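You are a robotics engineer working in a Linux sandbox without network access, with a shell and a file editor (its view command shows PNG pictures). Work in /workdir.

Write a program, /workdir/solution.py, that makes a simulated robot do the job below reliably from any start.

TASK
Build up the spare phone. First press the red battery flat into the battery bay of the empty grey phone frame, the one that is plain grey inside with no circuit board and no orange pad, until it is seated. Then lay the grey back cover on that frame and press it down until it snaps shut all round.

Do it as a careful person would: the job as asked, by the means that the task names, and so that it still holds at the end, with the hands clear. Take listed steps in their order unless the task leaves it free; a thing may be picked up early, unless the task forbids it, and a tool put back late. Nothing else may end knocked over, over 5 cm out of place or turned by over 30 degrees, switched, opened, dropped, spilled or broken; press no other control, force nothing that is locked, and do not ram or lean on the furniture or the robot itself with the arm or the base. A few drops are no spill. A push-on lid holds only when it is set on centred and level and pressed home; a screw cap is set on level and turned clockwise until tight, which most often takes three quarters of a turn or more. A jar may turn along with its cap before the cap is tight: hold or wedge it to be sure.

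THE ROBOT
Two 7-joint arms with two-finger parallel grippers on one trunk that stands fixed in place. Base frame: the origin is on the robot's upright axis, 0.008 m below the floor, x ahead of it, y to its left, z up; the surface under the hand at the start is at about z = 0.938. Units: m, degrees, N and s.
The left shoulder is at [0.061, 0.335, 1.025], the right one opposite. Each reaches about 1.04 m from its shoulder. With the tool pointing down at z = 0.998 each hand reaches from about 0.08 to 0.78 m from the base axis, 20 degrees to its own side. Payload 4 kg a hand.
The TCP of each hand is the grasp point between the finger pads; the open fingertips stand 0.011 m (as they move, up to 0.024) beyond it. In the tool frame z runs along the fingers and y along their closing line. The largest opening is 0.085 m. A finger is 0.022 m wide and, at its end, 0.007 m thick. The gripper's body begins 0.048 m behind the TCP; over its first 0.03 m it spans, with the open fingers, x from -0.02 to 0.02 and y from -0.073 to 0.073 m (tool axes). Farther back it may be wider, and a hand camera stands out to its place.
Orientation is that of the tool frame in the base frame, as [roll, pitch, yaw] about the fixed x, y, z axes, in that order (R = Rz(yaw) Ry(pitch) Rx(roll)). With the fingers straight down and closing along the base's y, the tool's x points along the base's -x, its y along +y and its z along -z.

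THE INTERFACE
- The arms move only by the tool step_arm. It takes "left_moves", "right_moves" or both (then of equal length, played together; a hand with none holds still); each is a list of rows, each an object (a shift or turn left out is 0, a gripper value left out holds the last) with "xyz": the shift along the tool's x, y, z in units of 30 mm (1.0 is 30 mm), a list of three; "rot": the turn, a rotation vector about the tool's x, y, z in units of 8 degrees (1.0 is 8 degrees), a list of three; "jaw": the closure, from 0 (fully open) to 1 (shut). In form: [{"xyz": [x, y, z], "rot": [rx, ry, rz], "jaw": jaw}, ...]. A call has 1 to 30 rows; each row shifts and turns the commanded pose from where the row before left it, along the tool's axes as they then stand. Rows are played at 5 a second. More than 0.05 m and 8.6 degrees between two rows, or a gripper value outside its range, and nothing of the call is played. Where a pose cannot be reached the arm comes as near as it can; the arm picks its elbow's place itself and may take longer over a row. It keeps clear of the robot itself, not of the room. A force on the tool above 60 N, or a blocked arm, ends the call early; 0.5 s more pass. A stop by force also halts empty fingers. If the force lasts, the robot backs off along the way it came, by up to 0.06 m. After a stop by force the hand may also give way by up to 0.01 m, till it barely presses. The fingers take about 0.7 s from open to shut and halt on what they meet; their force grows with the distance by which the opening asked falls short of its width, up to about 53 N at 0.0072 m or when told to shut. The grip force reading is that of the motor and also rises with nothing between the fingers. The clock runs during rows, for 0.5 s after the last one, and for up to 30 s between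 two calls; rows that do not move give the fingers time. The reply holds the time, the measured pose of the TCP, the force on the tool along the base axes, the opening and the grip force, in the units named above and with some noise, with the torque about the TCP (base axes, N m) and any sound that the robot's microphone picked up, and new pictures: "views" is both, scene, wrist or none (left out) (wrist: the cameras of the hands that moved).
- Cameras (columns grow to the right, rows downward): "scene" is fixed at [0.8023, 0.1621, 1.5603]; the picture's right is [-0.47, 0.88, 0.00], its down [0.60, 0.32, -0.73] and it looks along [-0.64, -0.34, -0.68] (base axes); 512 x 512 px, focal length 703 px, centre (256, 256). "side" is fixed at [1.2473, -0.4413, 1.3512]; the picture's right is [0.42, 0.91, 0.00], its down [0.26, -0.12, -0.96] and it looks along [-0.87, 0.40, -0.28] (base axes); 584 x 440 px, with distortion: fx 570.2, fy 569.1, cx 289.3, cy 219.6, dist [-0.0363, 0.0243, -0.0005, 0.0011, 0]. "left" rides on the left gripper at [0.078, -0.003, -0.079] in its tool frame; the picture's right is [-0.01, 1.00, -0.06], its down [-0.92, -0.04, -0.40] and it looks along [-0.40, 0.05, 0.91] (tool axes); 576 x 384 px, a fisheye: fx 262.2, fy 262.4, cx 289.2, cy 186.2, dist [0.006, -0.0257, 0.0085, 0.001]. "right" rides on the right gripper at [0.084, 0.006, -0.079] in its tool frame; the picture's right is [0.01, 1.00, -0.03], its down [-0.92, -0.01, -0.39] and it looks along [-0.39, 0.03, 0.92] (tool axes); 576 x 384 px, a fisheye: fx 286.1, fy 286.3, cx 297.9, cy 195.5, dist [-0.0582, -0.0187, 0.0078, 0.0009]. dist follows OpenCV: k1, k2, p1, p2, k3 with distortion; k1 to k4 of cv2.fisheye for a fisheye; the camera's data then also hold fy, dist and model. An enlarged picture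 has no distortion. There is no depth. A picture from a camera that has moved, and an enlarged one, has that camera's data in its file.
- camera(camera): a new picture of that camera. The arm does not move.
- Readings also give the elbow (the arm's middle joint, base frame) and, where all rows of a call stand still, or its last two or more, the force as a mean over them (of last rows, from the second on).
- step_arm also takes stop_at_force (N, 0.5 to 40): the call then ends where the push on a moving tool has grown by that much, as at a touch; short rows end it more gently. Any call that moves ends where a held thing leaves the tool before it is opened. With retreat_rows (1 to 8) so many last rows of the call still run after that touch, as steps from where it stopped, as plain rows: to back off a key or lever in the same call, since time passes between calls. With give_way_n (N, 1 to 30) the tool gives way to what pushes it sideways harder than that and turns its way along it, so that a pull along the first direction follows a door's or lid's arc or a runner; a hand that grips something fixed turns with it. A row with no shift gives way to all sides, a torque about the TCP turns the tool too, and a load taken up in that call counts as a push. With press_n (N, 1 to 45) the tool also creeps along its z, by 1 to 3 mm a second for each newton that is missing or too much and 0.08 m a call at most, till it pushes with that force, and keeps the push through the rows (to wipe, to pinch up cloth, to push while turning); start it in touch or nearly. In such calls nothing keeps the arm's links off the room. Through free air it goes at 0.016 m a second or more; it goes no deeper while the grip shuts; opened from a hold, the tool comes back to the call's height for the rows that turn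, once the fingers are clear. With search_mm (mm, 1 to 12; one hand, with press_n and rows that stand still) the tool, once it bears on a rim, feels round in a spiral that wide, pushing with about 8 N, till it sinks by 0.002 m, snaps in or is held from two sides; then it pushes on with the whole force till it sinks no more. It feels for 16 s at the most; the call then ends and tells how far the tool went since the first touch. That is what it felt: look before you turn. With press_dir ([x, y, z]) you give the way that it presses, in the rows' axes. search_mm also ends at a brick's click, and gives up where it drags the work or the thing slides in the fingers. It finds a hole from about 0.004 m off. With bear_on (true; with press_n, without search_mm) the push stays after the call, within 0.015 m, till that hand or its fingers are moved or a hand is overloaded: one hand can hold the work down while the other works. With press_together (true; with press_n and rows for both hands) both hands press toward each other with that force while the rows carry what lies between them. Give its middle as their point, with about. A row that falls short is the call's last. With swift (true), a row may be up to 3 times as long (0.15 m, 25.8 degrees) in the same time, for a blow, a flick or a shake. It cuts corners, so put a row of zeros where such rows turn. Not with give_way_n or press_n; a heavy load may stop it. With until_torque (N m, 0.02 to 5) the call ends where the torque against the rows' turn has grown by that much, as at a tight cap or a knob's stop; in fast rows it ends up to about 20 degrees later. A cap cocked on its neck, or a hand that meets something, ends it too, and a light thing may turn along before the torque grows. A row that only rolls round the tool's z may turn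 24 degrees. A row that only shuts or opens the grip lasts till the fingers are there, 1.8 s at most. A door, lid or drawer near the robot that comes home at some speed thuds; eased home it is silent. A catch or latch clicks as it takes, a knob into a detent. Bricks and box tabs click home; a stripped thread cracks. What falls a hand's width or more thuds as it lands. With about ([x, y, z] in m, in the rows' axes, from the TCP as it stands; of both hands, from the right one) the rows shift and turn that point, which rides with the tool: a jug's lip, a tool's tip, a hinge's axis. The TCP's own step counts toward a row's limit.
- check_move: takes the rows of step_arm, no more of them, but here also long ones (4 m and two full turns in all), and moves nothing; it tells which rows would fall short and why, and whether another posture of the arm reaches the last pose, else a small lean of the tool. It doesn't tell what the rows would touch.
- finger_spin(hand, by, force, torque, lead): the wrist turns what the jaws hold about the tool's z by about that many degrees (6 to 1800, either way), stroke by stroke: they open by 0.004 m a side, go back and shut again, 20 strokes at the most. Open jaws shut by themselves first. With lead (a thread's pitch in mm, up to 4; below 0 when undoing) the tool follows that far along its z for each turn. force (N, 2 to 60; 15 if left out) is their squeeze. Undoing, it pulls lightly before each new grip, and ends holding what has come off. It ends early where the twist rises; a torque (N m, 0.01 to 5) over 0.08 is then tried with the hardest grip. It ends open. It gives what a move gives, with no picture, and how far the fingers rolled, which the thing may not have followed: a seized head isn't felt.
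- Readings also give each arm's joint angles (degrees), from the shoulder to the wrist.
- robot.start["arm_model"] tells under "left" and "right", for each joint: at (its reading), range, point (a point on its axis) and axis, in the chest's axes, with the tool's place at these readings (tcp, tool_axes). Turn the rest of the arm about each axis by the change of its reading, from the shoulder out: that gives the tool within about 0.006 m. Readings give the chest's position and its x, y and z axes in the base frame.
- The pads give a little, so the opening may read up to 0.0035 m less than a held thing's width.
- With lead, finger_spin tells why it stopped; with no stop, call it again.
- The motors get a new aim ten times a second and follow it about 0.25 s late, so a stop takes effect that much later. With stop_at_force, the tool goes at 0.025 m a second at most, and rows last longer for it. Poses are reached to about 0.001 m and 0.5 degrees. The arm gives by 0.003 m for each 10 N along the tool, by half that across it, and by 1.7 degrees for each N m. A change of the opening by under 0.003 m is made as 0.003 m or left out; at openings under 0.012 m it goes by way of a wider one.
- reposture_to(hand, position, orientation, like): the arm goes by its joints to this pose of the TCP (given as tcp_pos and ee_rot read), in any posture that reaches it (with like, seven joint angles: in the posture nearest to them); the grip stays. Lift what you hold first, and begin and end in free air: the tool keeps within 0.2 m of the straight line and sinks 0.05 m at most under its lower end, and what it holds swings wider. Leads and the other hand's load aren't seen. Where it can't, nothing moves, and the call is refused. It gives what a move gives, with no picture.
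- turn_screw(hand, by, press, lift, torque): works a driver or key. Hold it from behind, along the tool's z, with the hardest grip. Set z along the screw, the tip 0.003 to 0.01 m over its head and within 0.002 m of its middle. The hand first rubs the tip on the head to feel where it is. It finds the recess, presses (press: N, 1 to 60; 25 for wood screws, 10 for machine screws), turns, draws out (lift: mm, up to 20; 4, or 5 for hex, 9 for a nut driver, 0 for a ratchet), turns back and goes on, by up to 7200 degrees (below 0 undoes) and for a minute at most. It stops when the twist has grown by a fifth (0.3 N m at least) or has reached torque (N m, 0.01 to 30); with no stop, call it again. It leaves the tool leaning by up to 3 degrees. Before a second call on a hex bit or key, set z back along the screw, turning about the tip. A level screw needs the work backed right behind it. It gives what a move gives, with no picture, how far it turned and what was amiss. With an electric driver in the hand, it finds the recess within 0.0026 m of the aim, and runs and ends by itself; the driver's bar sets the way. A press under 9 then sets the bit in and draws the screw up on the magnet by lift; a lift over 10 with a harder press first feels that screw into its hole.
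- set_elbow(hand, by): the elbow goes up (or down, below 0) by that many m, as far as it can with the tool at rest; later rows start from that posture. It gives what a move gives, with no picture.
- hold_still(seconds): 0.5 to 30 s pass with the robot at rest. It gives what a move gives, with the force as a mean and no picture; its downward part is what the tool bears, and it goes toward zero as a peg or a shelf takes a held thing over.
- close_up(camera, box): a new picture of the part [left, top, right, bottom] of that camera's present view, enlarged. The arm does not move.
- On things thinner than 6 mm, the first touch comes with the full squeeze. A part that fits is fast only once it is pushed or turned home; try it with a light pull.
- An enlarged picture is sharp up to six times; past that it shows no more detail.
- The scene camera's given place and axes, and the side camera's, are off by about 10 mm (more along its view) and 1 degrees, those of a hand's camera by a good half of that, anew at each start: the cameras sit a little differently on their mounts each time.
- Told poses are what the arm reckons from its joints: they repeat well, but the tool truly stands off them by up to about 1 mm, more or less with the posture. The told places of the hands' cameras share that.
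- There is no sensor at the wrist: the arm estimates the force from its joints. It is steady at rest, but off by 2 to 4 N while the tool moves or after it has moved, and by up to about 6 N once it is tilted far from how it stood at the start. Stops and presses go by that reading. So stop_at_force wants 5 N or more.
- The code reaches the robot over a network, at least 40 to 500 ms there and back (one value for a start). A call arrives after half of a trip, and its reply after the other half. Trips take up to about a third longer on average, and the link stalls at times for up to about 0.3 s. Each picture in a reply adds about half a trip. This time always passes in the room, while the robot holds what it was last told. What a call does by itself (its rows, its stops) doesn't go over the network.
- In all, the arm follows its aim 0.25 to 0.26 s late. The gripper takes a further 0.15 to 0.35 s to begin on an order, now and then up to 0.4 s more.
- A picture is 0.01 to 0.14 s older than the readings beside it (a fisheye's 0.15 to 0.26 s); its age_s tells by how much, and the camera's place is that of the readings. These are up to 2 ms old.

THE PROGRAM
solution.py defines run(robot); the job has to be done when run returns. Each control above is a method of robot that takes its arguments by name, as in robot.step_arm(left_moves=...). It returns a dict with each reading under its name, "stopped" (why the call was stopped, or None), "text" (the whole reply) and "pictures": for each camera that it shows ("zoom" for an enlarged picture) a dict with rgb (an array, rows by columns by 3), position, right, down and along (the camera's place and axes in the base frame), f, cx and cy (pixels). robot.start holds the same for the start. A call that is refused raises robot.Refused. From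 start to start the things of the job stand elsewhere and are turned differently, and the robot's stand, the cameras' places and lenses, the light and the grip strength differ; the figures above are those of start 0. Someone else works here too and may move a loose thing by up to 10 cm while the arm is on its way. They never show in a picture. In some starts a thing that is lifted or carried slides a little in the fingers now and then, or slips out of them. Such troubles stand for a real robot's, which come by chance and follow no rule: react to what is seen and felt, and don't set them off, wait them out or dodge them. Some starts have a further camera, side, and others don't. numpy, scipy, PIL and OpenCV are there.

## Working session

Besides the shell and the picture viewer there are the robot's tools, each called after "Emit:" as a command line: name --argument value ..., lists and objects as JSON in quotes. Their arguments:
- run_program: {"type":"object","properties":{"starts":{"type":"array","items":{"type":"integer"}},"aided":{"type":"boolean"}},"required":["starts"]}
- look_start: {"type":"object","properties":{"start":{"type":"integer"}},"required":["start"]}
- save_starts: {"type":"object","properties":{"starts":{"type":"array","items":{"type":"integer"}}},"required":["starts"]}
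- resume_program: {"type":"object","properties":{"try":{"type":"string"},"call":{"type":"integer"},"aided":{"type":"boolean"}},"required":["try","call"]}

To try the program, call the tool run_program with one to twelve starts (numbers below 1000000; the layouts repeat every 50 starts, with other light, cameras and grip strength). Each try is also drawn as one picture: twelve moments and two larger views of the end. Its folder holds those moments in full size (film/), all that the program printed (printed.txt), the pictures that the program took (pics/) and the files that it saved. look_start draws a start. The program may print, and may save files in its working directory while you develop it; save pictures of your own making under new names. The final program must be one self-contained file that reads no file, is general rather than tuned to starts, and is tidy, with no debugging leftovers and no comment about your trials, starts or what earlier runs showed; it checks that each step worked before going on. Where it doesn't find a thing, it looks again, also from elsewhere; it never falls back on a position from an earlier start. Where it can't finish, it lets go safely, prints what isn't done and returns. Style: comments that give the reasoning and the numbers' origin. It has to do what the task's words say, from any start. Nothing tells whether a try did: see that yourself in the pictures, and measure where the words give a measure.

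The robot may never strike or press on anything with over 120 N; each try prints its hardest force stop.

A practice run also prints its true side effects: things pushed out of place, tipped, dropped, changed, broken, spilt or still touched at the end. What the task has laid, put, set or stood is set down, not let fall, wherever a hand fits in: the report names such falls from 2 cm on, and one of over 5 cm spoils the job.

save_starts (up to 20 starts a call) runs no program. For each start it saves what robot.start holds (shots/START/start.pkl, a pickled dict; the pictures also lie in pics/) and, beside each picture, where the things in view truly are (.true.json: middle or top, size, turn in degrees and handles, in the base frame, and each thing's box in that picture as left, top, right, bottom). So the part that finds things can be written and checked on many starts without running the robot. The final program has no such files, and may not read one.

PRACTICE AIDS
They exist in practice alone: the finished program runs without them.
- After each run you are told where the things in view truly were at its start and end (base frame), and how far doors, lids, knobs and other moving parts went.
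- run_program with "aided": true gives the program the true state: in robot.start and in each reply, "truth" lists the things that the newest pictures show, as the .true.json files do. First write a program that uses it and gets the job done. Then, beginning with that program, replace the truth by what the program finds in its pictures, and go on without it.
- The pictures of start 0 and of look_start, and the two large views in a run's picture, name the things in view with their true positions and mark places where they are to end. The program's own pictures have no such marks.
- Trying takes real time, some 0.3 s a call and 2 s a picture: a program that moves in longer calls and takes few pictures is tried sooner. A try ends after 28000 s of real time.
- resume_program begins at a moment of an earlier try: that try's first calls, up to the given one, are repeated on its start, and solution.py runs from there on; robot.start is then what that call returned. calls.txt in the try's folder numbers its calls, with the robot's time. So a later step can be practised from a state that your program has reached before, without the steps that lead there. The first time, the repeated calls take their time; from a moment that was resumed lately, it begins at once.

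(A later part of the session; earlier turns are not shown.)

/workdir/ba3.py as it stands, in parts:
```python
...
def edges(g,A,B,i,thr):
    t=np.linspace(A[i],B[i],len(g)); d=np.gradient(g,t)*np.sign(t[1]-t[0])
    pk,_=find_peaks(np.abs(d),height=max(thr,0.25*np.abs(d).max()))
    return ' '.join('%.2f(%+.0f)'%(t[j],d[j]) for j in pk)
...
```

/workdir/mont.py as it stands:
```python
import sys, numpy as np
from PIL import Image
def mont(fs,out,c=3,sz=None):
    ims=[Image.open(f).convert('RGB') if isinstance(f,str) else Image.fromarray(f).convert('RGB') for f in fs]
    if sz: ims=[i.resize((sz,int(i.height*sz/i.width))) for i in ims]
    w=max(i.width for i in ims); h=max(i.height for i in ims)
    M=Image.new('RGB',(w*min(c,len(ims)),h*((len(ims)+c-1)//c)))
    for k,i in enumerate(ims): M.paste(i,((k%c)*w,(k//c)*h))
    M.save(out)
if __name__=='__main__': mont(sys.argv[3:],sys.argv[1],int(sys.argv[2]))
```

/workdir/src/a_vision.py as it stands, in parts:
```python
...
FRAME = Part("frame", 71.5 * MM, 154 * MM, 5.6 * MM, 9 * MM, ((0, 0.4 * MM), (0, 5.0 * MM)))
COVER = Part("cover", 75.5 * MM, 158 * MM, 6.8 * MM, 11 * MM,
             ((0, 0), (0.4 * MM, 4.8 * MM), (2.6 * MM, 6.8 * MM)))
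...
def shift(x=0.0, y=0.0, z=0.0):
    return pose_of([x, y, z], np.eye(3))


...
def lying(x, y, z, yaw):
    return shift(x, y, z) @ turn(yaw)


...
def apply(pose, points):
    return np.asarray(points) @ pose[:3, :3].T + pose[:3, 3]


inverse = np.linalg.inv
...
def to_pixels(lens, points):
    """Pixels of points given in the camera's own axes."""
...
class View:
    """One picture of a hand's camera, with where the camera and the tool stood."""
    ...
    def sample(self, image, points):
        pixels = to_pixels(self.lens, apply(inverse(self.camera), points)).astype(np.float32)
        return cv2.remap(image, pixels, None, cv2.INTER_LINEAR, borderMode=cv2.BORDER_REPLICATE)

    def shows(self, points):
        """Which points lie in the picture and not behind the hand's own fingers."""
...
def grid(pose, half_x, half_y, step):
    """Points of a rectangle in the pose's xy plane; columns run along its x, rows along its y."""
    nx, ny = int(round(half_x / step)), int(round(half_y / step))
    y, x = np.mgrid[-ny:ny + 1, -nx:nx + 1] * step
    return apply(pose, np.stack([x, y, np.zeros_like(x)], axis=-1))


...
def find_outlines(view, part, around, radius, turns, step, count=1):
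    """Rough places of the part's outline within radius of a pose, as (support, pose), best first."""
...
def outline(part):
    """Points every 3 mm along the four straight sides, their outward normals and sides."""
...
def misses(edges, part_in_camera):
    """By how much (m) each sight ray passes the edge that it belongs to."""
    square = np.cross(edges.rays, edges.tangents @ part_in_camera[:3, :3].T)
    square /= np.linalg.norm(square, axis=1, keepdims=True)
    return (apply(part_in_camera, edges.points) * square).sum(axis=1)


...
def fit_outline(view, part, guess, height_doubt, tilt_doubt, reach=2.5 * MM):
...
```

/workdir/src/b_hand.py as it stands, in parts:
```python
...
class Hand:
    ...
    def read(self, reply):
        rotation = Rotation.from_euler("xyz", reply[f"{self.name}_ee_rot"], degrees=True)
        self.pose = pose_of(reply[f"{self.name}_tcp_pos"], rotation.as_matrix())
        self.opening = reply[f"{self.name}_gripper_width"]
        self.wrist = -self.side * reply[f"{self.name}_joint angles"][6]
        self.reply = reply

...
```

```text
truly, parts that move: bracket screw turns from 0 (shut) to 720 (open) degrees: 0 at the start, 0 to 0 on the way, 0 at the end; battery bracket turns from 0 (shut) to 95 (open) degrees: 0 at the start, 0 to 0 on the way, 0 at the end; alcohol dispenser dish slides from 0 (shut) to 5 (open) mm: -0 at the start, -0 to -0 on the way, -0 at the end; cleaner start button slides from 0 (shut) to 3 (open) mm: -0 at the start, -0 to -0 on the way, -0 at the end; hot plate dial turns from 0 (shut) to 90 (open) degrees: 0 at the start, 0 to 0 on the way, 0 at the end; phone power key slides from 0 (shut) to 1 (open) mm: -0 at the start, -0 to -0 on the way, -0 at the end
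left [18.9, 21.7, -10.8, 50.5, 4.2, 108.1, 152.3] [0.2079, 0.285, 1.416]
right [165.5, -33.0, 99.7, 54.4, 36.0, 114.3, 132.9] [0.2798, -0.3739, 1.3811]
park right [60.9, -21.7, 52.4, 93.9, 17.5, 99.3, 62.8] [-0.007, -0.4662, 1.418]
-120 [23.7, 28.8, -4.4, 70.1, 2.1, 81.2, 121.9] [0.2468, 0.254, 1.3941]
moved red phone battery [0. 0. 0.]
-40 [36.0, 26.0, 13.1, 84.3, -6.1, 70.3, 47.7] [0.2129, 0.2261, 1.402]
40 [52.6, 23.6, 30.6, 83.0, -12.0, 76.5, -31.2] [0.1689, 0.1979, 1.4088]
120 [58.5, 34.6, 47.8, 79.3, -25.4, 77.4, -100.7] [0.193, 0.1269, 1.3678]
park left [24.4, -11.9, 34.7, 94.2, 6.6, 95.3, 80.7] [-0.013, 0.37, 1.4369]
-120 [147.6, -39.0, 106.2, 80.5, 37.1, 87.4, 93.8] [0.287, -0.458, 1.3558]
moved grey back cover [0. 0. 0.]
-40 [153.0, -28.4, 127.2, 92.5, 23.4, 71.2, 22.6] [0.2409, -0.4051, 1.397]
40 [159.5, -21.3, 133.1, 91.0, 15.9, 74.2, -55.7] [0.2042, -0.3668, 1.419]
120 [163.3, -29.9, 135.2, 87.4, 21.6, 72.2, -138.2] [0.2622, -0.374, 1.392]
TROUBLE the right hand did not get there (out of reach) t: 49.1
left_tcp_pos: [0.2981, 0.4193, 1.1592]
left_ee_rot: [-179.7, -0.2, -70.3]
left_ft_force: [1.2, -1.3, 1.2]
left_torque: [0.29, 0.13, 0.07]
left_gripper_width: 0.0851
left_gripper_force: 0.1
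left_joint angles: [24.4, -11.9, 34.7, 94.2, 6.6, 95.2, 80.7]
left_elbow: [-0.013, 0.37, 1.4369]
right_tcp_pos: [0.4419, -0.0329, 0.9766]
right_ee_rot: [-179.7, 0.0, -46.2]
right_ft_force: [-0.1, 1.0, -0.6]
right_torque: [-0.13, 0.11, 0.01]
right_gripper_width: 0.0851
right_gripper_force: 0.1
right_joint angles: [175.4, -52.2, 94.5, 86.2, 52.1, 88.5, -125.9]
right_elbow: [0.3879, -0.3441, 1.2881]
right hand out of reach, approached as far as the arm can: row 2 (row 2: joint 1 at its end (1 is at the shoulder); short by 0.011 m and 0.0 degrees)
right joints allow a turn about the tool's z of: [50.0, -300.0]
chest position: [-0.0001, 0.0, 1.0247]
chest axes: [[1.0, 0.0, 0.0], [0.0, 1.0, 0.0], [0.0, 0.0, 1.0]]

start 12: the program ran to its end; ended at 46 s after 40 calls; force stops 0; side effects: none; picture: runs/010_start12/film.png
truly, at the start (base frame, m): spare phone frame middle [0.572, 0.218, 0.939], turned -1.0 degrees; grey back cover middle [0.551, -0.159, 0.939], turned 168.0 degrees; red phone battery middle [0.483, 0.18, 0.938], turned 108.0 degrees; battery bracket middle [0.7, -0.067, 0.943], turned to 0.0 degrees (shut 0.0, open 95.0); green phone battery middle [0.688, -0.032, 0.94], turned -127.0 degrees; black phone under repair middle [0.703, -0.044, 0.939], turned -127.0 degrees; black back cover middle [0.739, -0.267, 0.94], turned -169.0 degrees; customer phone middle [0.739, -0.267, 0.939], turned -169.0 degrees; corroded green board middle [0.654, 0.316, 0.937], turned -178.0 degrees; scrap shield can middle [0.663, 0.181, 0.944], turned -143.0 degrees; scrap shield can middle [0.67, 0.198, 0.944], turned 97.0 degrees; steel scrap dish middle [0.672, 0.187, 0.945], turned 97.0 degrees; scrap shield can middle [0.682, 0.183, 0.944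], turned -23.0 degrees; cleaner start button middle [0.736, 0.29, 1.009], slid to -0.0 (shut 0.0, open 0.003); alcohol dispenser dish middle [0.726, -0.438, 1.021], slid to -0.0 (shut 0.0, open 0.005); hot plate dial middle [0.768, 0.121, 0.994], turned to 0.0 degrees (shut 0.0, open 90.0)
truly, at the end (base frame, m): spare phone frame middle [0.572, 0.218, 0.939], turned -1.0 degrees; grey back cover middle [0.551, -0.159, 0.939], turned 168.0 degrees; battery bracket middle [0.7, -0.067, 0.943], turned to 0.0 degrees (shut 0.0, open 95.0); bracket screw middle [0.712, -0.076, 0.944], turned to 0.0 degrees (shut 0.0, open 720.0); green phone battery middle [0.688, -0.032, 0.94], turned -127.0 degrees; black phone under repair middle [0.703, -0.044, 0.939], turned -127.0 degrees; phone power key middle [0.706, -0.294, 0.939], slid to -0.0 (shut 0.0, open 0.001); black back cover middle [0.739, -0.267, 0.94], turned -169.0 degrees; coin vibration motor middle [0.828, -0.186, 0.95], turned -170.0 degrees; small steel strip middle [0.845, -0.183, 0.95], turned -170.0 degrees; small green antenna board middle [0.863, -0.18, 0.95], turned -170.0 degrees; phone middle frame middle [0.861, -0.249, 0.948], turned -170.0 degrees; red phone battery middle [0.483, 0.18, 0.938], turned 108.0 degrees; black spudger middle [0.86, -0.018, 0.938], turned 56.0 degrees; hot plate dial middle [0.768, 0.121, 0.994], turned to 0.0 degrees (shut 0.0, open 90.0); scrap shield can middle [0.663, 0.181, 0.944], turned -143.0 degrees
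truly, parts that move: battery bracket turns from 0 (shut) to 95 (open) degrees: 0 at the start, 0 to 0 on the way, 0 at the end; cleaner start button slides from 0 (shut) to 3 (open) mm: -0 at the start, -0 to -0 on the way, -0 at the end; alcohol dispenser dish slides from 0 (shut) to 5 (open) mm: -0 at the start, -0 to -0 on the way, -0 at the end; hot plate dial turns from 0 (shut) to 90 (open) degrees: 0 at the start, 0 to 0 on the way, 0 at the end; bracket screw turns from 0 (shut) to 720 (open) degrees: 0 at the start, 0 to 0 on the way, 0 at the end; phone power key slides from 0 (shut) to 1 (open) mm: -0 at the start, -0 to -0 on the way, -0 at the end; cleaner lid turns from 0 (shut) to 100 (open) degrees: -0 at the start, -0 to -0 on the way, -0 at the end; curing lamp button slides from 0 (shut) to 3 (open) mm: -0 at the start, -0 to -0 on the way, -0 at the end
left [-2.8, 31.1, -64.8, 49.2, 30.5, 113.0, 134.6] [0.272, 0.3489, 1.3879]
right [4.8, 22.8, -33.3, 51.8, 13.0, 108.3, 147.9] [0.2201, -0.323, 1.4141]
park right [-27.5, -7.6, -5.5, 92.5, -0.7, 95.1, 92.8] [0.007, -0.3088, 1.442]
-120 [-16.3, 32.0, -55.7, 79.2, 26.2, 82.4, 101.4] [0.2669, 0.399, 1.384]
moved red phone battery [0. 0. 0.]
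-40 [-6.8, 24.0, -35.0, 92.2, 14.4, 68.2, 28.7] [0.2259, 0.3561, 1.411]
40 [9.1, 17.4, -18.5, 90.6, 5.7, 72.8, -48.0] [0.184, 0.316, 1.4271]
120 [20.2, 23.7, -2.4, 87.7, 1.5, 69.0, -122.7] [0.2201, 0.277, 1.4099]
park left [-59.2, -8.3, -31.1, 91.4, -4.2, 95.6, 98.7] [0.0221, 0.278, 1.4409]
-120 [2.9, 35.0, -26.3, 63.1, 14.4, 85.2, 113.5] [0.2988, -0.3239, 1.3709]
moved grey back cover [0. 0. 0.]
-40 [12.5, 29.5, -8.5, 78.5, 4.6, 72.1, 38.4] [0.263, -0.291, 1.391]
40 [27.1, 25.8, 8.3, 76.9, -3.9, 77.6, -39.3] [0.226, -0.251, 1.4031]
120 [35.5, 33.6, 25.8, 73.7, -14.3, 75.8, -110.1] [0.255, -0.199, 1.3741]

start 14: the program ran to its end; ended at 64 s after 44 calls; force stops 0; side effects: none; picture: runs/010_start14/film.png
truly, at the start (base frame, m): spare phone frame middle [0.349, -0.016, 0.939], turned -161.0 degrees; grey back cover middle [0.444, -0.216, 0.94], turned 168.0 degrees; red phone battery middle [0.414, 0.113, 0.938], turned 75.0 degrees; battery bracket middle [0.615, -0.129, 0.943], turned to 0.0 degrees (shut 0.0, open 95.0); scrap shield can middle [0.572, 0.09, 0.944], turned 170.0 degrees; black phone under repair middle [0.634, -0.116, 0.94], turned -175.0 degrees; steel scrap dish middle [0.583, 0.088, 0.946], turned 50.0 degrees; black back cover middle [0.633, -0.352, 0.94], turned 171.0 degrees; green phone battery middle [0.632, -0.096, 0.94], turned -175.0 degrees; scrap shield can middle [0.59, 0.097, 0.944], turned 50.0 degrees; scrap shield can middle [0.587, 0.078, 0.944], turned -70.0 degrees; customer phone middle [0.633, -0.352, 0.939], turned 171.0 degrees; corroded green board middle [0.603, 0.247, 0.937], turned 166.0 degrees; alcohol dispenser dish middle [0.628, -0.492, 1.022], slid to -0.0 (shut 0.0,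 open 0.005); cleaner start button middle [0.69, 0.209, 1.009], slid to -0.0 (shut 0.0, open 0.003); alcohol dispenser middle [0.628, -0.492, 0.975], turned 90.0 degrees
truly, at the end (base frame, m): spare phone frame middle [0.349, -0.016, 0.939], turned -161.0 degrees; red phone battery middle [0.414, 0.113, 0.938], turned 75.0 degrees; grey back cover middle [0.444, -0.216, 0.94], turned 168.0 degrees; scrap shield can middle [0.572, 0.09, 0.944], turned 170.0 degrees; scrap shield can middle [0.587, 0.078, 0.944], turned -70.0 degrees; steel scrap dish middle [0.583, 0.088, 0.946], turned 50.0 degrees; scrap shield can middle [0.59, 0.097, 0.944], turned 50.0 degrees; battery bracket middle [0.615, -0.129, 0.943], turned to 0.0 degrees (shut 0.0, open 95.0); bracket screw middle [0.616, -0.145, 0.944], turned to 0.0 degrees (shut 0.0, open 720.0); green phone battery middle [0.632, -0.096, 0.94], turned -175.0 degrees; black phone under repair middle [0.634, -0.116, 0.94], turned -175.0 degrees; hot plate dial middle [0.704, 0.037, 0.994], turned to 0.0 degrees (shut 0.0, open 90.0); corroded green board middle [0.603, 0.247, 0.937], turned 166.0 degrees; cleaner start button middle [0.69, 0.209, 1.009], slid to -0.0 (shut 0.0, open 0.003); black back cover middle [0.633, -0.352, 0.94], turned 171.0 degrees; customer phone middle [0.633, -0.352, 0.939], turned 171.0 degrees
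truly, parts that move: battery bracket turns from 0 (shut) to 95 (open) degrees: 0 at the start, 0 to 0 on the way, 0 at the end; alcohol dispenser dish slides from 0 (shut) to 5 (open) mm: -0 at the start, -0 to -0 on the way, -0 at the end; cleaner start button slides from 0 (shut) to 3 (open) mm: -0 at the start, -0 to -0 on the way, -0 at the end; hot plate dial turns from 0 (shut) to 90 (open) degrees: 0 at the start, 0 to 0 on the way, 0 at the end; cleaner lid turns from 0 (shut) to 100 (open) degrees: -0 at the start, -0 to -0 on the way, -0 at the end; bracket screw turns from 0 (shut) to 720 (open) degrees: 0 at the start, 0 to 0 on the way, 0 at the end; phone power key slides from 0 (shut) to 1 (open) mm: -0 at the start, -0 to -0 on the way, -0 at the end
left [25.5, 21.3, 1.6, 50.6, -0.6, 108.0, 155.7] [0.201, 0.269, 1.4171]
right [-2.8, 26.2, -51.6, 51.6, 21.6, 109.9, 142.1] [0.2408, -0.347, 1.404]
park right [-45.9, -8.0, -20.5, 92.0, -2.5, 95.4, 95.6] [0.014, -0.291, 1.4408]
-120 [32.1, 17.5, 5.6, 87.3, -1.7, 75.3, 125.8] [0.17, 0.267, 1.4259]
moved red phone battery [0. 0. 0.]
-40 [44.0, 16.2, 19.0, 99.6, -5.8, 65.3, 48.8] [0.15, 0.2512, 1.4281]
40 [60.6, 12.4, 31.4, 97.9, -6.7, 71.3, -35.3] [0.111, 0.2519, 1.435]
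120 [66.2, 23.1, 46.3, 95.5, -17.5, 69.3, -103.7] [0.135, 0.1778, 1.4097]
park left [34.2, -13.1, 41.9, 94.1, 8.4, 95.6, 78.0] [-0.011, 0.3869, 1.4359]
-120 [-18.5, 21.5, -44.6, 88.6, 15.2, 76.4, 109.4] [0.1999, -0.384, 1.418]
moved grey back cover [0. 0. 0.]
-40 [-7.0, 16.2, -27.2, 101.0, 8.1, 64.7, 34.6] [0.173, -0.35, 1.4301]
40 [7.4, 10.7, -15.6, 99.1, 3.1, 70.4, -46.3] [0.1372, -0.3261, 1.4391]
120 [17.7, 17.5, -1.4, 97.2, 0.5, 65.5, -122.2] [0.1819, -0.297, 1.4259]

start 16: the program ran to its end; ended at 56 s after 44 calls; force stops 0; side effects: none; picture: runs/010_start16/film.png
truly, at the start (base frame, m): spare phone frame middle [0.519, 0.016, 0.925], turned -169.0 degrees; grey back cover middle [0.52, -0.163, 0.926], turned -161.0 degrees; red phone battery middle [0.504, 0.172, 0.924], turned 101.0 degrees; battery bracket middle [0.695, -0.106, 0.929], turned to 0.0 degrees (shut 0.0, open 95.0); green phone battery middle [0.689, -0.07, 0.926], turned -138.0 degrees; scrap shield can middle [0.642, 0.127, 0.93], turned -119.0 degrees; scrap shield can middle [0.641, 0.146, 0.93], turned 121.0 degrees; black phone under repair middle [0.703, -0.084, 0.926], turned -138.0 degrees; steel scrap dish middle [0.647, 0.136, 0.932], turned 121.0 degrees; black back cover middle [0.706, -0.303, 0.926], turned -178.0 degrees; customer phone middle [0.706, -0.303, 0.925], turned -178.0 degrees; scrap shield can middle [0.658, 0.136, 0.93], turned 1.0 degrees; alcohol dispenser dish middle [0.691, -0.438, 1.008], slid to -0.0 (shut 0.0, open 0.005); alcohol dispenser middle [0.691, -0.438, 0.961], turned 65.0 degrees; corroded green board middle [0.687, 0.291, 0.923], turned 166.0 degrees; coin vibration motor middle [0.814, -0.226, 0.936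], turned -176.0 degrees
truly, at the end (base frame, m): spare phone frame middle [0.519, 0.016, 0.925], turned -169.0 degrees; grey back cover middle [0.52, -0.163, 0.926], turned -161.0 degrees; scrap shield can middle [0.642, 0.127, 0.93], turned -119.0 degrees; red phone battery middle [0.504, 0.172, 0.924], turned 101.0 degrees; green phone battery middle [0.689, -0.07, 0.926], turned -138.0 degrees; steel scrap dish middle [0.647, 0.136, 0.932], turned 121.0 degrees; scrap shield can middle [0.641, 0.146, 0.93], turned 121.0 degrees; scrap shield can middle [0.658, 0.136, 0.93], turned 1.0 degrees; black phone under repair middle [0.703, -0.084, 0.926], turned -138.0 degrees; battery bracket middle [0.695, -0.106, 0.929], turned to 0.0 degrees (shut 0.0, open 95.0); hot plate dial middle [0.786, 0.085, 0.98], turned to 0.0 degrees (shut 0.0, open 90.0); corroded green board middle [0.687, 0.291, 0.923], turned 166.0 degrees; black back cover middle [0.706, -0.303, 0.926], turned -178.0 degrees; black spudger middle [0.861, -0.088, 0.924], turned 83.0 degrees; cleaner start button middle [0.772, 0.257, 0.995], slid to -0.0 (shut 0.0, open 0.003); coin vibration motor middle [0.814, -0.226, 0.936], turned -176.0 degrees
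truly, parts that move: battery bracket turns from 0 (shut) to 95 (open) degrees: 0 at the start, 0 to 0 on the way, 0 at the end; alcohol dispenser dish slides from 0 (shut) to 5 (open) mm: -0 at the start, -0 to -0 on the way, -0 at the end; cleaner start button slides from 0 (shut) to 3 (open) mm: -0 at the start, -0 to -0 on the way, -0 at the end; hot plate dial turns from 0 (shut) to 90 (open) degrees: 0 at the start, 0 to 0 on the way, 0 at the end; bracket screw turns from 0 (shut) to 720 (open) degrees: 0 at the start, 0 to 0 on the way, 0 at the end; phone power key slides from 0 (shut) to 1 (open) mm: -0 at the start, -0 to -0 on the way, -0 at the end; cleaner lid turns from 0 (shut) to 100 (open) degrees: -0 at the start, -0 to -0 on the way, -0 at the end
left [22.9, 21.4, -3.4, 50.5, 1.3, 108.1, 154.4] [0.203, 0.2751, 1.4171]
right [0.7, 24.3, -42.6, 51.7, 17.2, 109.0, 145.1] [0.2301, -0.335, 1.4099]
park right [-36.6, -7.5, -13.1, 92.2, -1.5, 95.3, 93.7] [0.0111, -0.3009, 1.4418]
-120 [19.9, 25.5, 5.6, 77.9, -2.5, 76.7, 125.9] [0.2329, 0.2727, 1.4039]
moved red phone battery [0. 0. 0.]
-40 [33.4, 24.2, 22.6, 91.1, -9.8, 66.7, 51.5] [0.2089, 0.239, 1.4081]
40 [50.9, 22.2, 40.5, 89.9, -14.9, 73.1, -28.0] [0.168, 0.208, 1.4132]
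120 [56.2, 35.8, 59.1, 86.5, -31.2, 75.7, -94.0] [0.2059, 0.1271, 1.3629]
park left [18.8, -10.6, 31.4, 93.7, 5.2, 95.2, 83.0] [-0.0081, 0.3601, 1.439]
-120 [-3.6, 32.5, -36.8, 72.9, 19.2, 80.5, 108.7] [0.282, -0.3511, 1.382]
moved grey back cover [0. 0. 0.]
-40 [6.4, 27.4, -17.9, 86.1, 8.4, 68.0, 34.8] [0.2511, -0.314, 1.399]
40 [22.2, 22.3, -1.0, 84.8, 0.4, 72.9, -42.8] [0.2102, -0.2751, 1.4138]
120 [32.3, 29.3, 16.8, 82.0, -8.7, 69.8, -113.9] [0.2379, -0.224, 1.391]

start 17: the program ran to its end; ended at 63 s after 44 calls; force stops 0; side effects: none; picture: runs/010_start17/film.png
truly, at the start (base frame, m): spare phone frame middle [0.352, -0.057, 0.943], turned 174.0 degrees; grey back cover middle [0.446, -0.094, 0.944], turned 176.0 degrees; red phone battery middle [0.414, 0.219, 0.942], turned 100.0 degrees; scrap shield can middle [0.543, 0.223, 0.948], turned 149.0 degrees; scrap shield can middle [0.552, 0.207, 0.948], turned -91.0 degrees; steel scrap dish middle [0.552, 0.218, 0.95], turned 149.0 degrees; scrap shield can middle [0.562, 0.223, 0.948], turned 29.0 degrees; battery bracket middle [0.626, -0.034, 0.947], turned to 0.0 degrees (shut 0.0, open 95.0); green phone battery middle [0.617, 0.002, 0.944], turned -133.0 degrees; black phone under repair middle [0.631, -0.011, 0.943], turned -133.0 degrees; black back cover middle [0.648, -0.232, 0.944], turned -179.0 degrees; customer phone middle [0.648, -0.232, 0.943], turned -179.0 degrees; corroded green board middle [0.583, 0.374, 0.941], turned -157.0 degrees; hot plate dial middle [0.701, 0.159, 0.998], turned to 0.0 degrees (shut 0.0, open 90.0); cleaner start button middle [0.678, 0.33, 1.013], slid to -0.0 (shut 0.0, open 0.003); alcohol dispenser dish middle [0.644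, -0.422, 1.026], slid to -0.0 (shut 0.0, open 0.005)
truly, at the end (base frame, m): spare phone frame middle [0.352, -0.057, 0.943], turned 174.0 degrees; grey back cover middle [0.446, -0.094, 0.944], turned 176.0 degrees; green phone battery middle [0.617, 0.002, 0.944], turned -133.0 degrees; battery bracket middle [0.626, -0.034, 0.947], turned to 0.0 degrees (shut 0.0, open 95.0); bracket screw middle [0.637, -0.044, 0.948], turned to 0.0 degrees (shut 0.0, open 720.0); black phone under repair middle [0.631, -0.011, 0.943], turned -133.0 degrees; red phone battery middle [0.414, 0.219, 0.942], turned 100.0 degrees; phone power key middle [0.611, -0.253, 0.943], slid to -0.0 (shut 0.0, open 0.001); black back cover middle [0.648, -0.232, 0.944], turned -179.0 degrees; customer phone middle [0.648, -0.232, 0.943], turned -179.0 degrees; scrap shield can middle [0.552, 0.207, 0.948], turned -91.0 degrees; scrap shield can middle [0.543, 0.223, 0.948], turned 149.0 degrees; steel scrap dish middle [0.552, 0.218, 0.95], turned 149.0 degrees; corroded green board middle [0.583, 0.374, 0.941], turned -157.0 degrees; scrap shield can middle [0.562, 0.223, 0.948], turned 29.0 degrees; cleaner start button middle [0.678, 0.33, 1.013], slid to -0.0 (shut 0.0, open 0.003)
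truly, parts that move: battery bracket turns from 0 (shut) to 95 (open) degrees: 0 at the start, 0 to 0 on the way, 0 at the end; hot plate dial turns from 0 (shut) to 90 (open) degrees: 0 at the start, 0 to 0 on the way, 0 at the end; cleaner start button slides from 0 (shut) to 3 (open) mm: -0 at the start, -0 to -0 on the way, -0 at the end; alcohol dispenser dish slides from 0 (shut) to 5 (open) mm: -0 at the start, -0 to -0 on the way, -0 at the end; bracket screw turns from 0 (shut) to 720 (open) degrees: 0 at the start, 0 to 0 on the way, 0 at the end; phone power key slides from 0 (shut) to 1 (open) mm: -0 at the start, -0 to -0 on the way, -0 at the end
left [29.1, 21.3, 8.1, 50.8, -3.1, 108.2, 157.5] [0.197, 0.26, 1.4171]
right [23.5, 19.9, 2.1, 52.7, -0.8, 107.4, 158.3] [0.1941, -0.2783, 1.4198]
park right [4.3, -9.1, 20.2, 93.4, 2.9, 95.0, 86.2] [-0.0039, -0.341, 1.4411]
-120 [28.2, 11.3, 18.1, 95.1, -3.6, 73.9, 128.7] [0.1371, 0.295, 1.437]
moved red phone battery [0. 0. 0.]
-40 [36.5, 10.5, 25.3, 106.6, -4.9, 64.2, 48.9] [0.1271, 0.287, 1.4381]
40 [47.5, 5.6, 29.2, 104.4, -3.0, 70.4, -38.9] [0.0939, 0.3012, 1.443]
120 [55.0, 15.8, 44.6, 103.1, -12.0, 66.1, -108.6] [0.1338, 0.237, 1.4278]
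park left [24.8, -11.2, 35.1, 93.5, 6.7, 95.7, 81.0] [-0.008, 0.3689, 1.438]
-120 [27.6, 22.7, -1.2, 79.3, 0.7, 78.4, 123.6] [0.206, -0.2601, 1.413]
moved grey back cover [0. 0. 0.]
-40 [40.2, 20.4, 14.9, 92.4, -5.6, 67.8, 47.7] [0.177, -0.239, 1.4189]
40 [56.8, 17.3, 30.1, 90.7, -9.2, 74.3, -33.0] [0.1362, -0.226, 1.425]
120 [63.5, 28.3, 46.7, 88.0, -20.8, 73.2, -102.4] [0.157, -0.151, 1.3929]
```

```bash
cd /workdir && cat > dat.py <<'EOF'
import glob, pickle, sys, time
exec(open('src/a_vision.py').read())
from mont import mont
np.set_printoptions(precision=2,suppress=True,linewidth=170)
class FH:
    held=None
    def __init__(s,name,cit): s.name=name; s.camera_in_tool=cit; s.mount=np.eye(4); s.opening=0.0852; s.calibrated=False
def load(n):
    log,T=pickle.load(open(glob.glob(f'runs/0[01][90]_start{n}/log.pkl')[0],'rb'))
    H={}
    for e in log:
        h=H.setdefault(e['hand'],FH(e['hand'],e['cit'])); e['view']=View(e['pic'],h)
    return log,T,H
STARTS=[1,2,3,4,6,8,9,10,12,14,16,17]
NAMES={'spare phone frame':'FRAME','grey back cover':'COVER','red phone battery':'BAT','customer phone':'cust','black phone under repair':'repair','phone middle frame':'middle'}
def who(T,p):
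    d={k:np.hypot(*(p[:2,3]-t['centre'][:2])) for k,t in T.items() if k in NAMES}
    k=min(d,key=d.get); return (NAMES[k],T[k]) if d[k]<0.03 else ('-',None)
def draw(view,fits):
    im=np.ascontiguousarray(view.lens['rgb']).copy()
    for part,f in fits:
        pose=f.pose if hasattr(f,'pose') else f
        P=apply(pose,outline(part)[0]+[0,0,part.profile[1][1]]); sh=view.shows(P)
        if hasattr(f,'edges') and len(f.edges.points):
            good=np.abs(misses(f.edges,inverse(view.camera)@pose))*f.edges.weights<0.3e-3
            for uv,g in zip(to_pixels(view.lens,f.edges.rays),good): cv2.circle(im,tuple(int(round(a)) for a in uv),1,(0,255,0) if g else (255,0,255),-1)
            P=P[~sh]; sh=sh[~sh]
        for uv,s in zip(to_pixels(view.lens,apply(inverse(view.camera),P)),sh): cv2.circle(im,tuple(int(round(a)) for a in uv),0 if s else 1,(255,0,0) if s else (0,128,255),-1)
    return im
EOF
cat > t4.py <<'EOF'
from dat import *
rows=[];sv=[]
for n in STARTS:
    log,T,H=load(n); out=[]
    for e in log:
        v=e['view']
        if e['tag']=='survey' and n in (17,12,2): sv.append(e['pic']['rgb'])
        if e['tag']!='cand': continue
        fs=[]
        for part in (FRAME,COVER):
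            sc,p=find_outlines(v,part,e['guess'],0.01,np.arange(-4,4.1,1),0.0015)[0]
            fs.append(fit_outline(v,part,p,0.015,0.3,0.004))
        f=max(fs,key=lambda f:f.support)
        w=who(T,f.pose)[0]
        out.append('%s %.2f/%.2f'%(w,fs[0].support,fs[1].support))
        if f.support>0.35:
            o=np.clip(v.sample(v.rgb,grid(f.pose@shift(z=0.005),0.042,0.083,0.0007))[::-1]*220,0,255).astype(np.uint8).copy()
            cv2.putText(o,'%d%s %s'%(n,e['hand'][0],w),(2,12),0,0.4,(255,0,0)); rows.append(o)
    print(n,' | '.join(out))
mont(rows[:60],'pics/m.png',12); mont(sv,'pics/m2.png',2); print(len(rows))
EOF
python3 t4.py
```

```text
1 FRAME 0.85/0.73 | - 0.62/0.57 | COVER 0.90/1.00 | - 0.00/0.00 | - 0.00/0.00 | COVER 0.69/0.98 | repair 0.88/1.00 | FRAME 0.86/1.00 | - 0.61/0.00 | - 0.41/0.00
2 FRAME 1.00/0.71 | - 0.61/0.40 | - 0.40/0.00 | - 0.00/0.00 | - 0.00/0.00 | FRAME 0.91/0.99 | COVER 0.71/0.97 | repair 1.00/0.66 | - 0.58/0.60 | - 0.57/0.56
3 COVER 0.98/1.00 | - 1.00/0.85 | repair 0.65/0.75 | - 0.36/0.34 | - 0.60/0.73 | COVER 0.64/0.96 | cust 0.58/0.65 | repair 1.00/1.00 | middle 0.34/0.54 | - 0.00/0.00
4 FRAME 1.00/0.79 | - 0.60/0.60 | - 0.15/0.00 | - 0.64/0.77 | - 0.00/0.00 | COVER 0.86/1.00 | repair 1.00/0.81 | FRAME 0.86/1.00 | cust 0.76/0.80 | - 0.58/0.60
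6 - 1.00/0.70 | - 0.61/0.50 | - 0.55/0.49 | - 0.00/0.00 | - 0.00/0.37 | COVER 0.69/0.99 | - 1.00/0.00 | repair 1.00/0.65 | - 0.60/0.62 | - 0.00/0.36
8 - 0.99/0.63 | - 0.00/0.00 | - 0.00/0.00 | - 0.00/0.00 | - 0.37/0.36 | COVER 0.77/1.00 | repair 1.00/0.83 | - 1.00/0.84 | cust 0.79/0.80 | - 0.00/0.00
9 FRAME 0.96/1.00 | repair 0.77/0.75 | COVER 0.00/0.77 | - 0.59/0.61 | - 0.00/0.00 | COVER 0.69/0.98 | FRAME 0.90/0.81 | repair 0.99/0.77 | - 0.22/0.23 | cust 0.54/0.85
10 FRAME 1.00/0.98 | - 0.49/0.51 | - 0.00/0.00 | - 0.00/0.00 | - 0.00/0.34 | repair 0.64/1.00 | COVER 0.86/0.99 | FRAME 1.00/0.64 | - 0.00/0.00 | - 0.62/0.66
12 FRAME 1.00/0.75 | - 0.00/0.00 | - 0.00/0.00 | - 0.61/0.63 | - 0.00/0.00 | COVER 0.69/1.00 | repair 1.00/1.00 | cust 0.00/0.93 | - 0.42/0.00 | - 0.52/0.55
14 FRAME 0.79/0.86 | repair 1.00/0.96 | - 0.00/0.00 | - 0.00/0.00 | - 0.33/0.00 | repair 0.64/0.64 | COVER 0.64/1.00 | cust 0.00/0.87 | FRAME 0.63/0.65 | - 0.00/0.00
16 FRAME 1.00/0.82 | - 0.60/0.59 | - 0.00/0.00 | - 0.00/0.00 | - 0.00/0.00 | COVER 0.68/0.97 | repair 1.00/0.60 | FRAME 1.00/0.64 | - 0.44/0.00 | cust 0.00/0.92
17 - 0.00/0.00 | COVER 0.85/1.00 | repair 0.96/0.00 | - 0.60/0.00 | - 0.47/0.41 | COVER 0.75/0.90 | repair 1.00/0.92 | FRAME 0.56/0.79 | cust 0.00/0.63 | - 0.00/0.00
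90
```

View /workdir/pics/m.png

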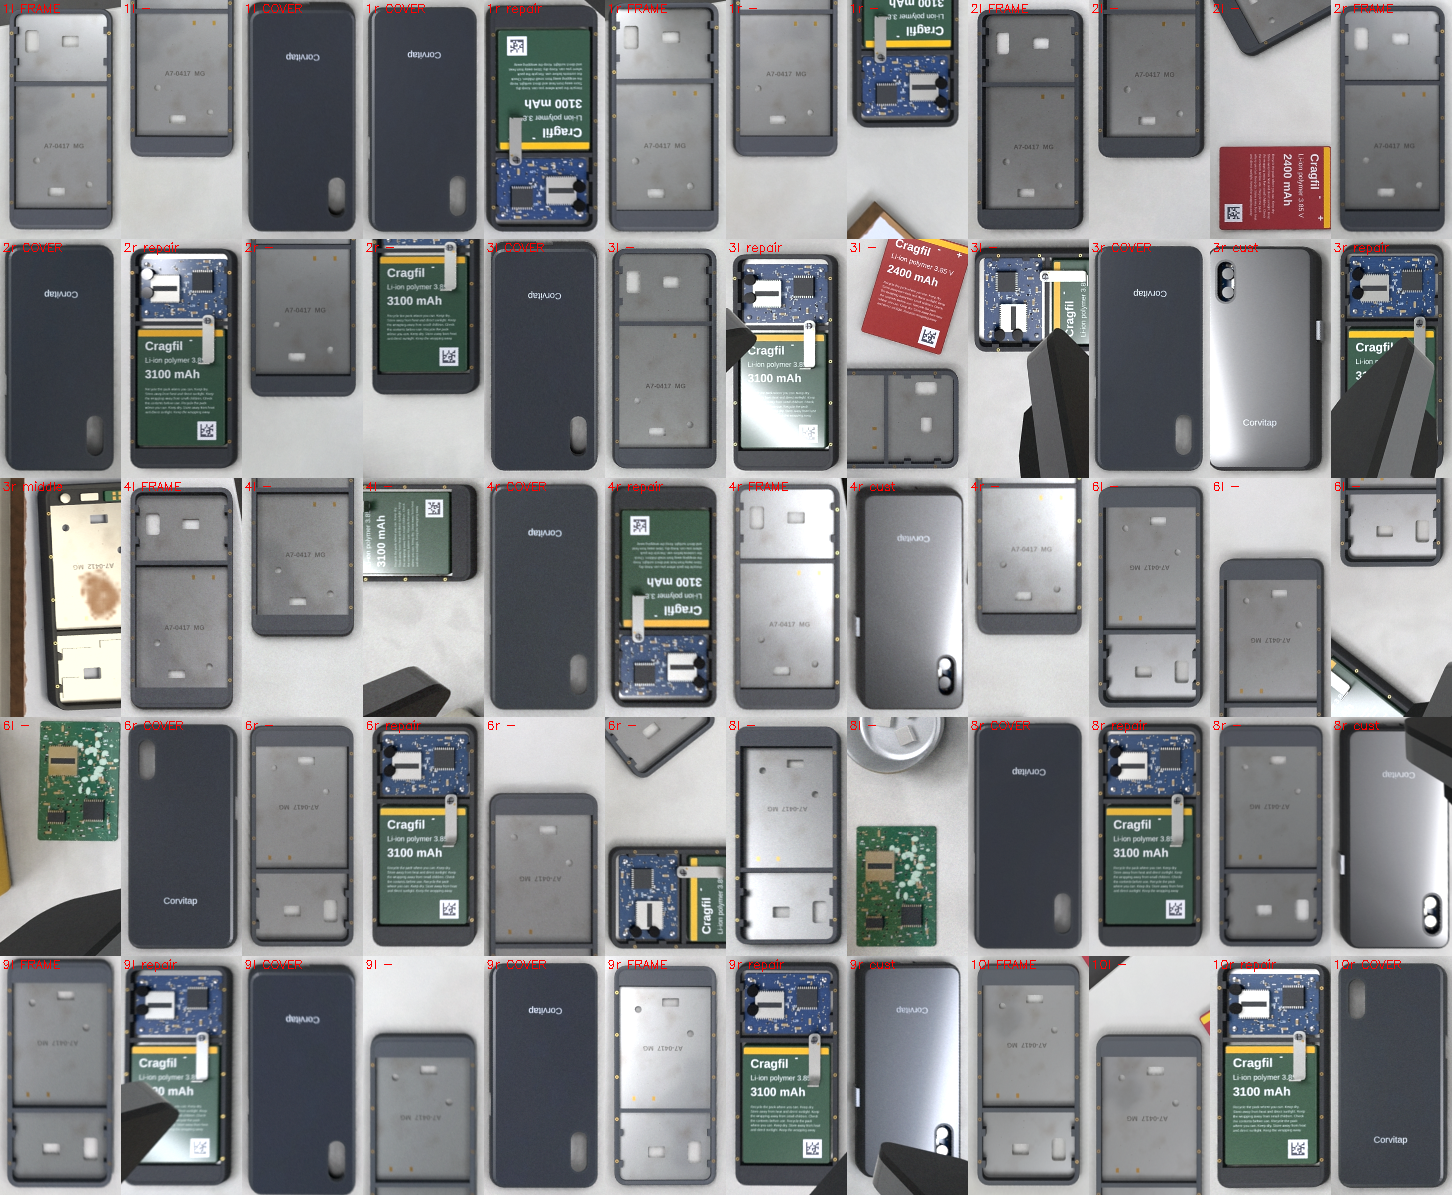

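View /workdir/pics/m2.png

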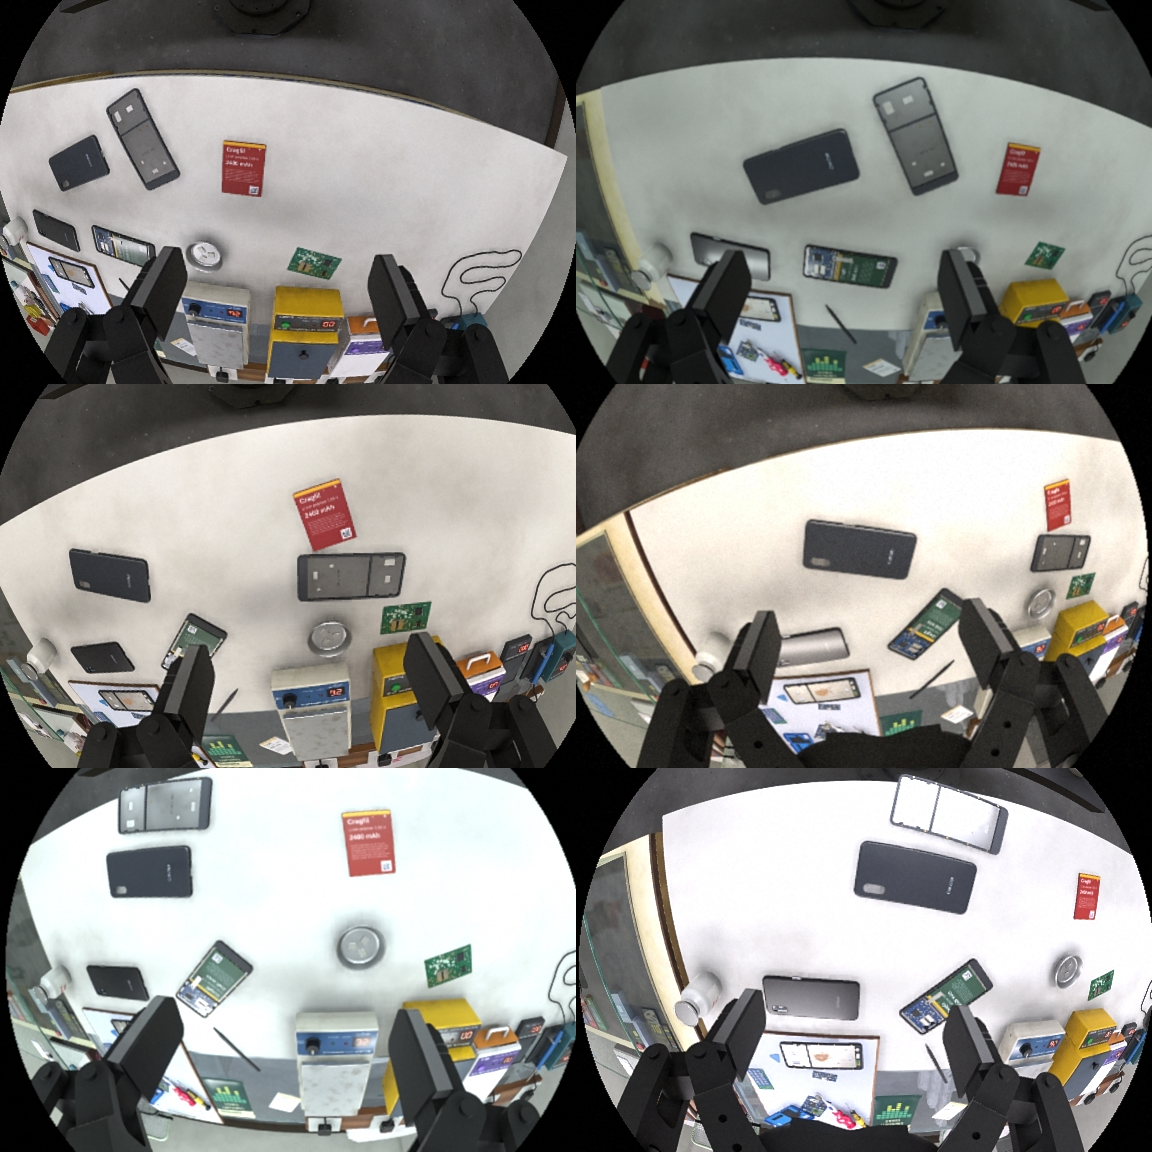

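```bash
cd /workdir && cat > t5.py <<'EOF'
from dat import *
rows=[]
for n in (17,14,4,2):
    log,T,H=load(n)
    for e in log:
        v=e['view']
        if e['tag']=='survey' and e['hand']=='right':
            rows.append(np.clip(v.sample(v.rgb,grid(lying(0.55,-0.1,T['spare phone frame']['foot_top_z'][0],-90),0.48,0.32,0.96/575))[::-1]*220,0,255).astype(np.uint8))
    for e in log:
        if e['tag'] in('side','over') and e['hand']=='right': rows.append(cv2.resize(e['pic']['rgb'],(384,384)))
im=np.vstack([np.hstack([r[:384] for r in rows[i:i+3]]) for i in range(0,9,3)])
cv2.imwrite('pics/m.png',im[...,::-1])
EOF
python3 t5.py
```

```text
(no output)
```

View /workdir/pics/m.png

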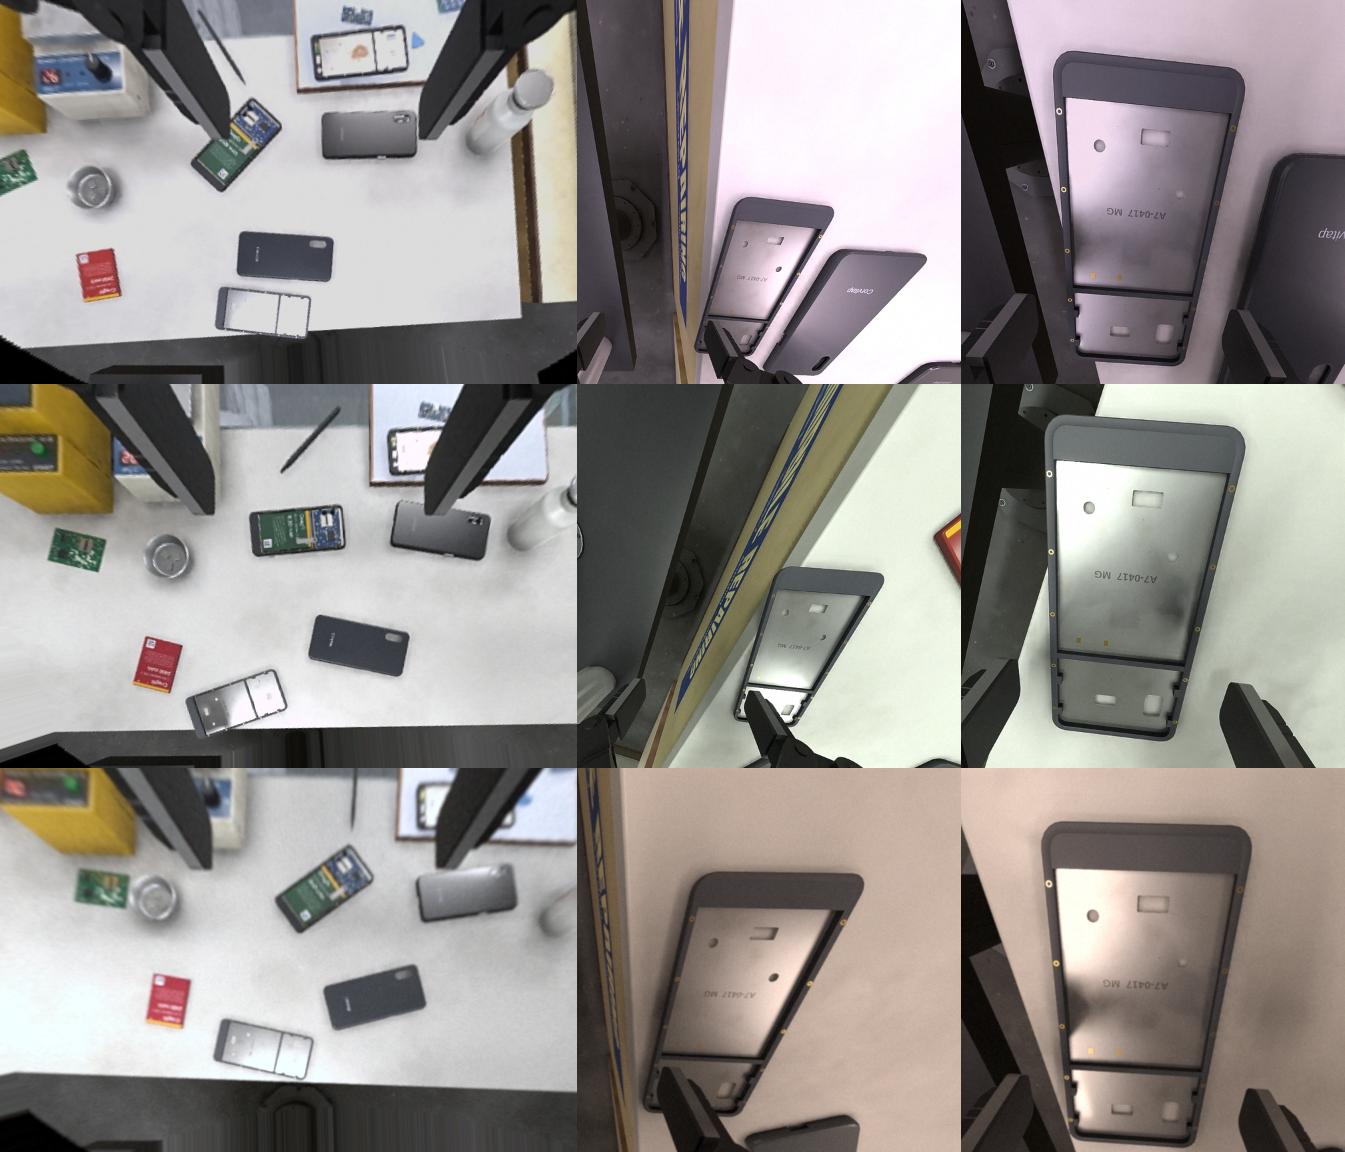

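```bash
cd /workdir && grep close_up runs/010_start14/calls.txt | tail -3; cat > t6.py <<'EOF'
from dat import *
import re
log,T,H=load(14)
boxes=[[int(x) for x in re.search(r'\[([-0-9, ]+)\]',l).group(1).split(',')] for l in open('runs/010_start14/calls.txt') if 'close_up' in l]
Z=[e for e in log if e['pic'].get('model')!='fisheye']
L={e['hand']:e['pic'] for e in log if e['tag']=='survey'}
for b,e in list(zip(boxes,Z))[10:]:
    l=L[e['hand']]; K=np.array([[l['f'],0,l['cx']],[0,l['fy'],l['cy']],[0,0,1]])
    P=np.array([[x,y] for x in np.linspace(b[0],b[2],3) for y in np.linspace(b[1],b[3],3)])
    U=cv2.fisheye.undistortPoints(P[None],K,np.array(l['dist']))[0]
    z=e['pic']
    print(e['tag'],b,'all',U.min(0),U.max(0),'corn',U[[0,2,6,8]].min(0),U[[0,2,6,8]].max(0),'zoom',np.array([-z['cx'],-z['cy']])/z['f'],(576-np.array([z['cx'],z['cy']]))/z['f'])
print({k:v for k,v in Z[0]['pic'].items() if k!='rgb'})
EOF
python3 t6.py
```

```text
40 54.5 s close_up
42 61.5 s close_up
44 63.5 s close_upTraceback (most recent call last):
  File "/workdir/t6.py", line 4, in <module>
    boxes=[[int(x) for x in re.search(r'\[([-0-9, ]+)\]',l).group(1).split(',')] for l in open('runs/010_start14/calls.txt') if 'close_up' in l]
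                            ^^^^^^^^^^^^^^^^^^^^^^^^^^^^^^^^^^^^^
AttributeError: 'NoneType' object has no attribute 'group'
```

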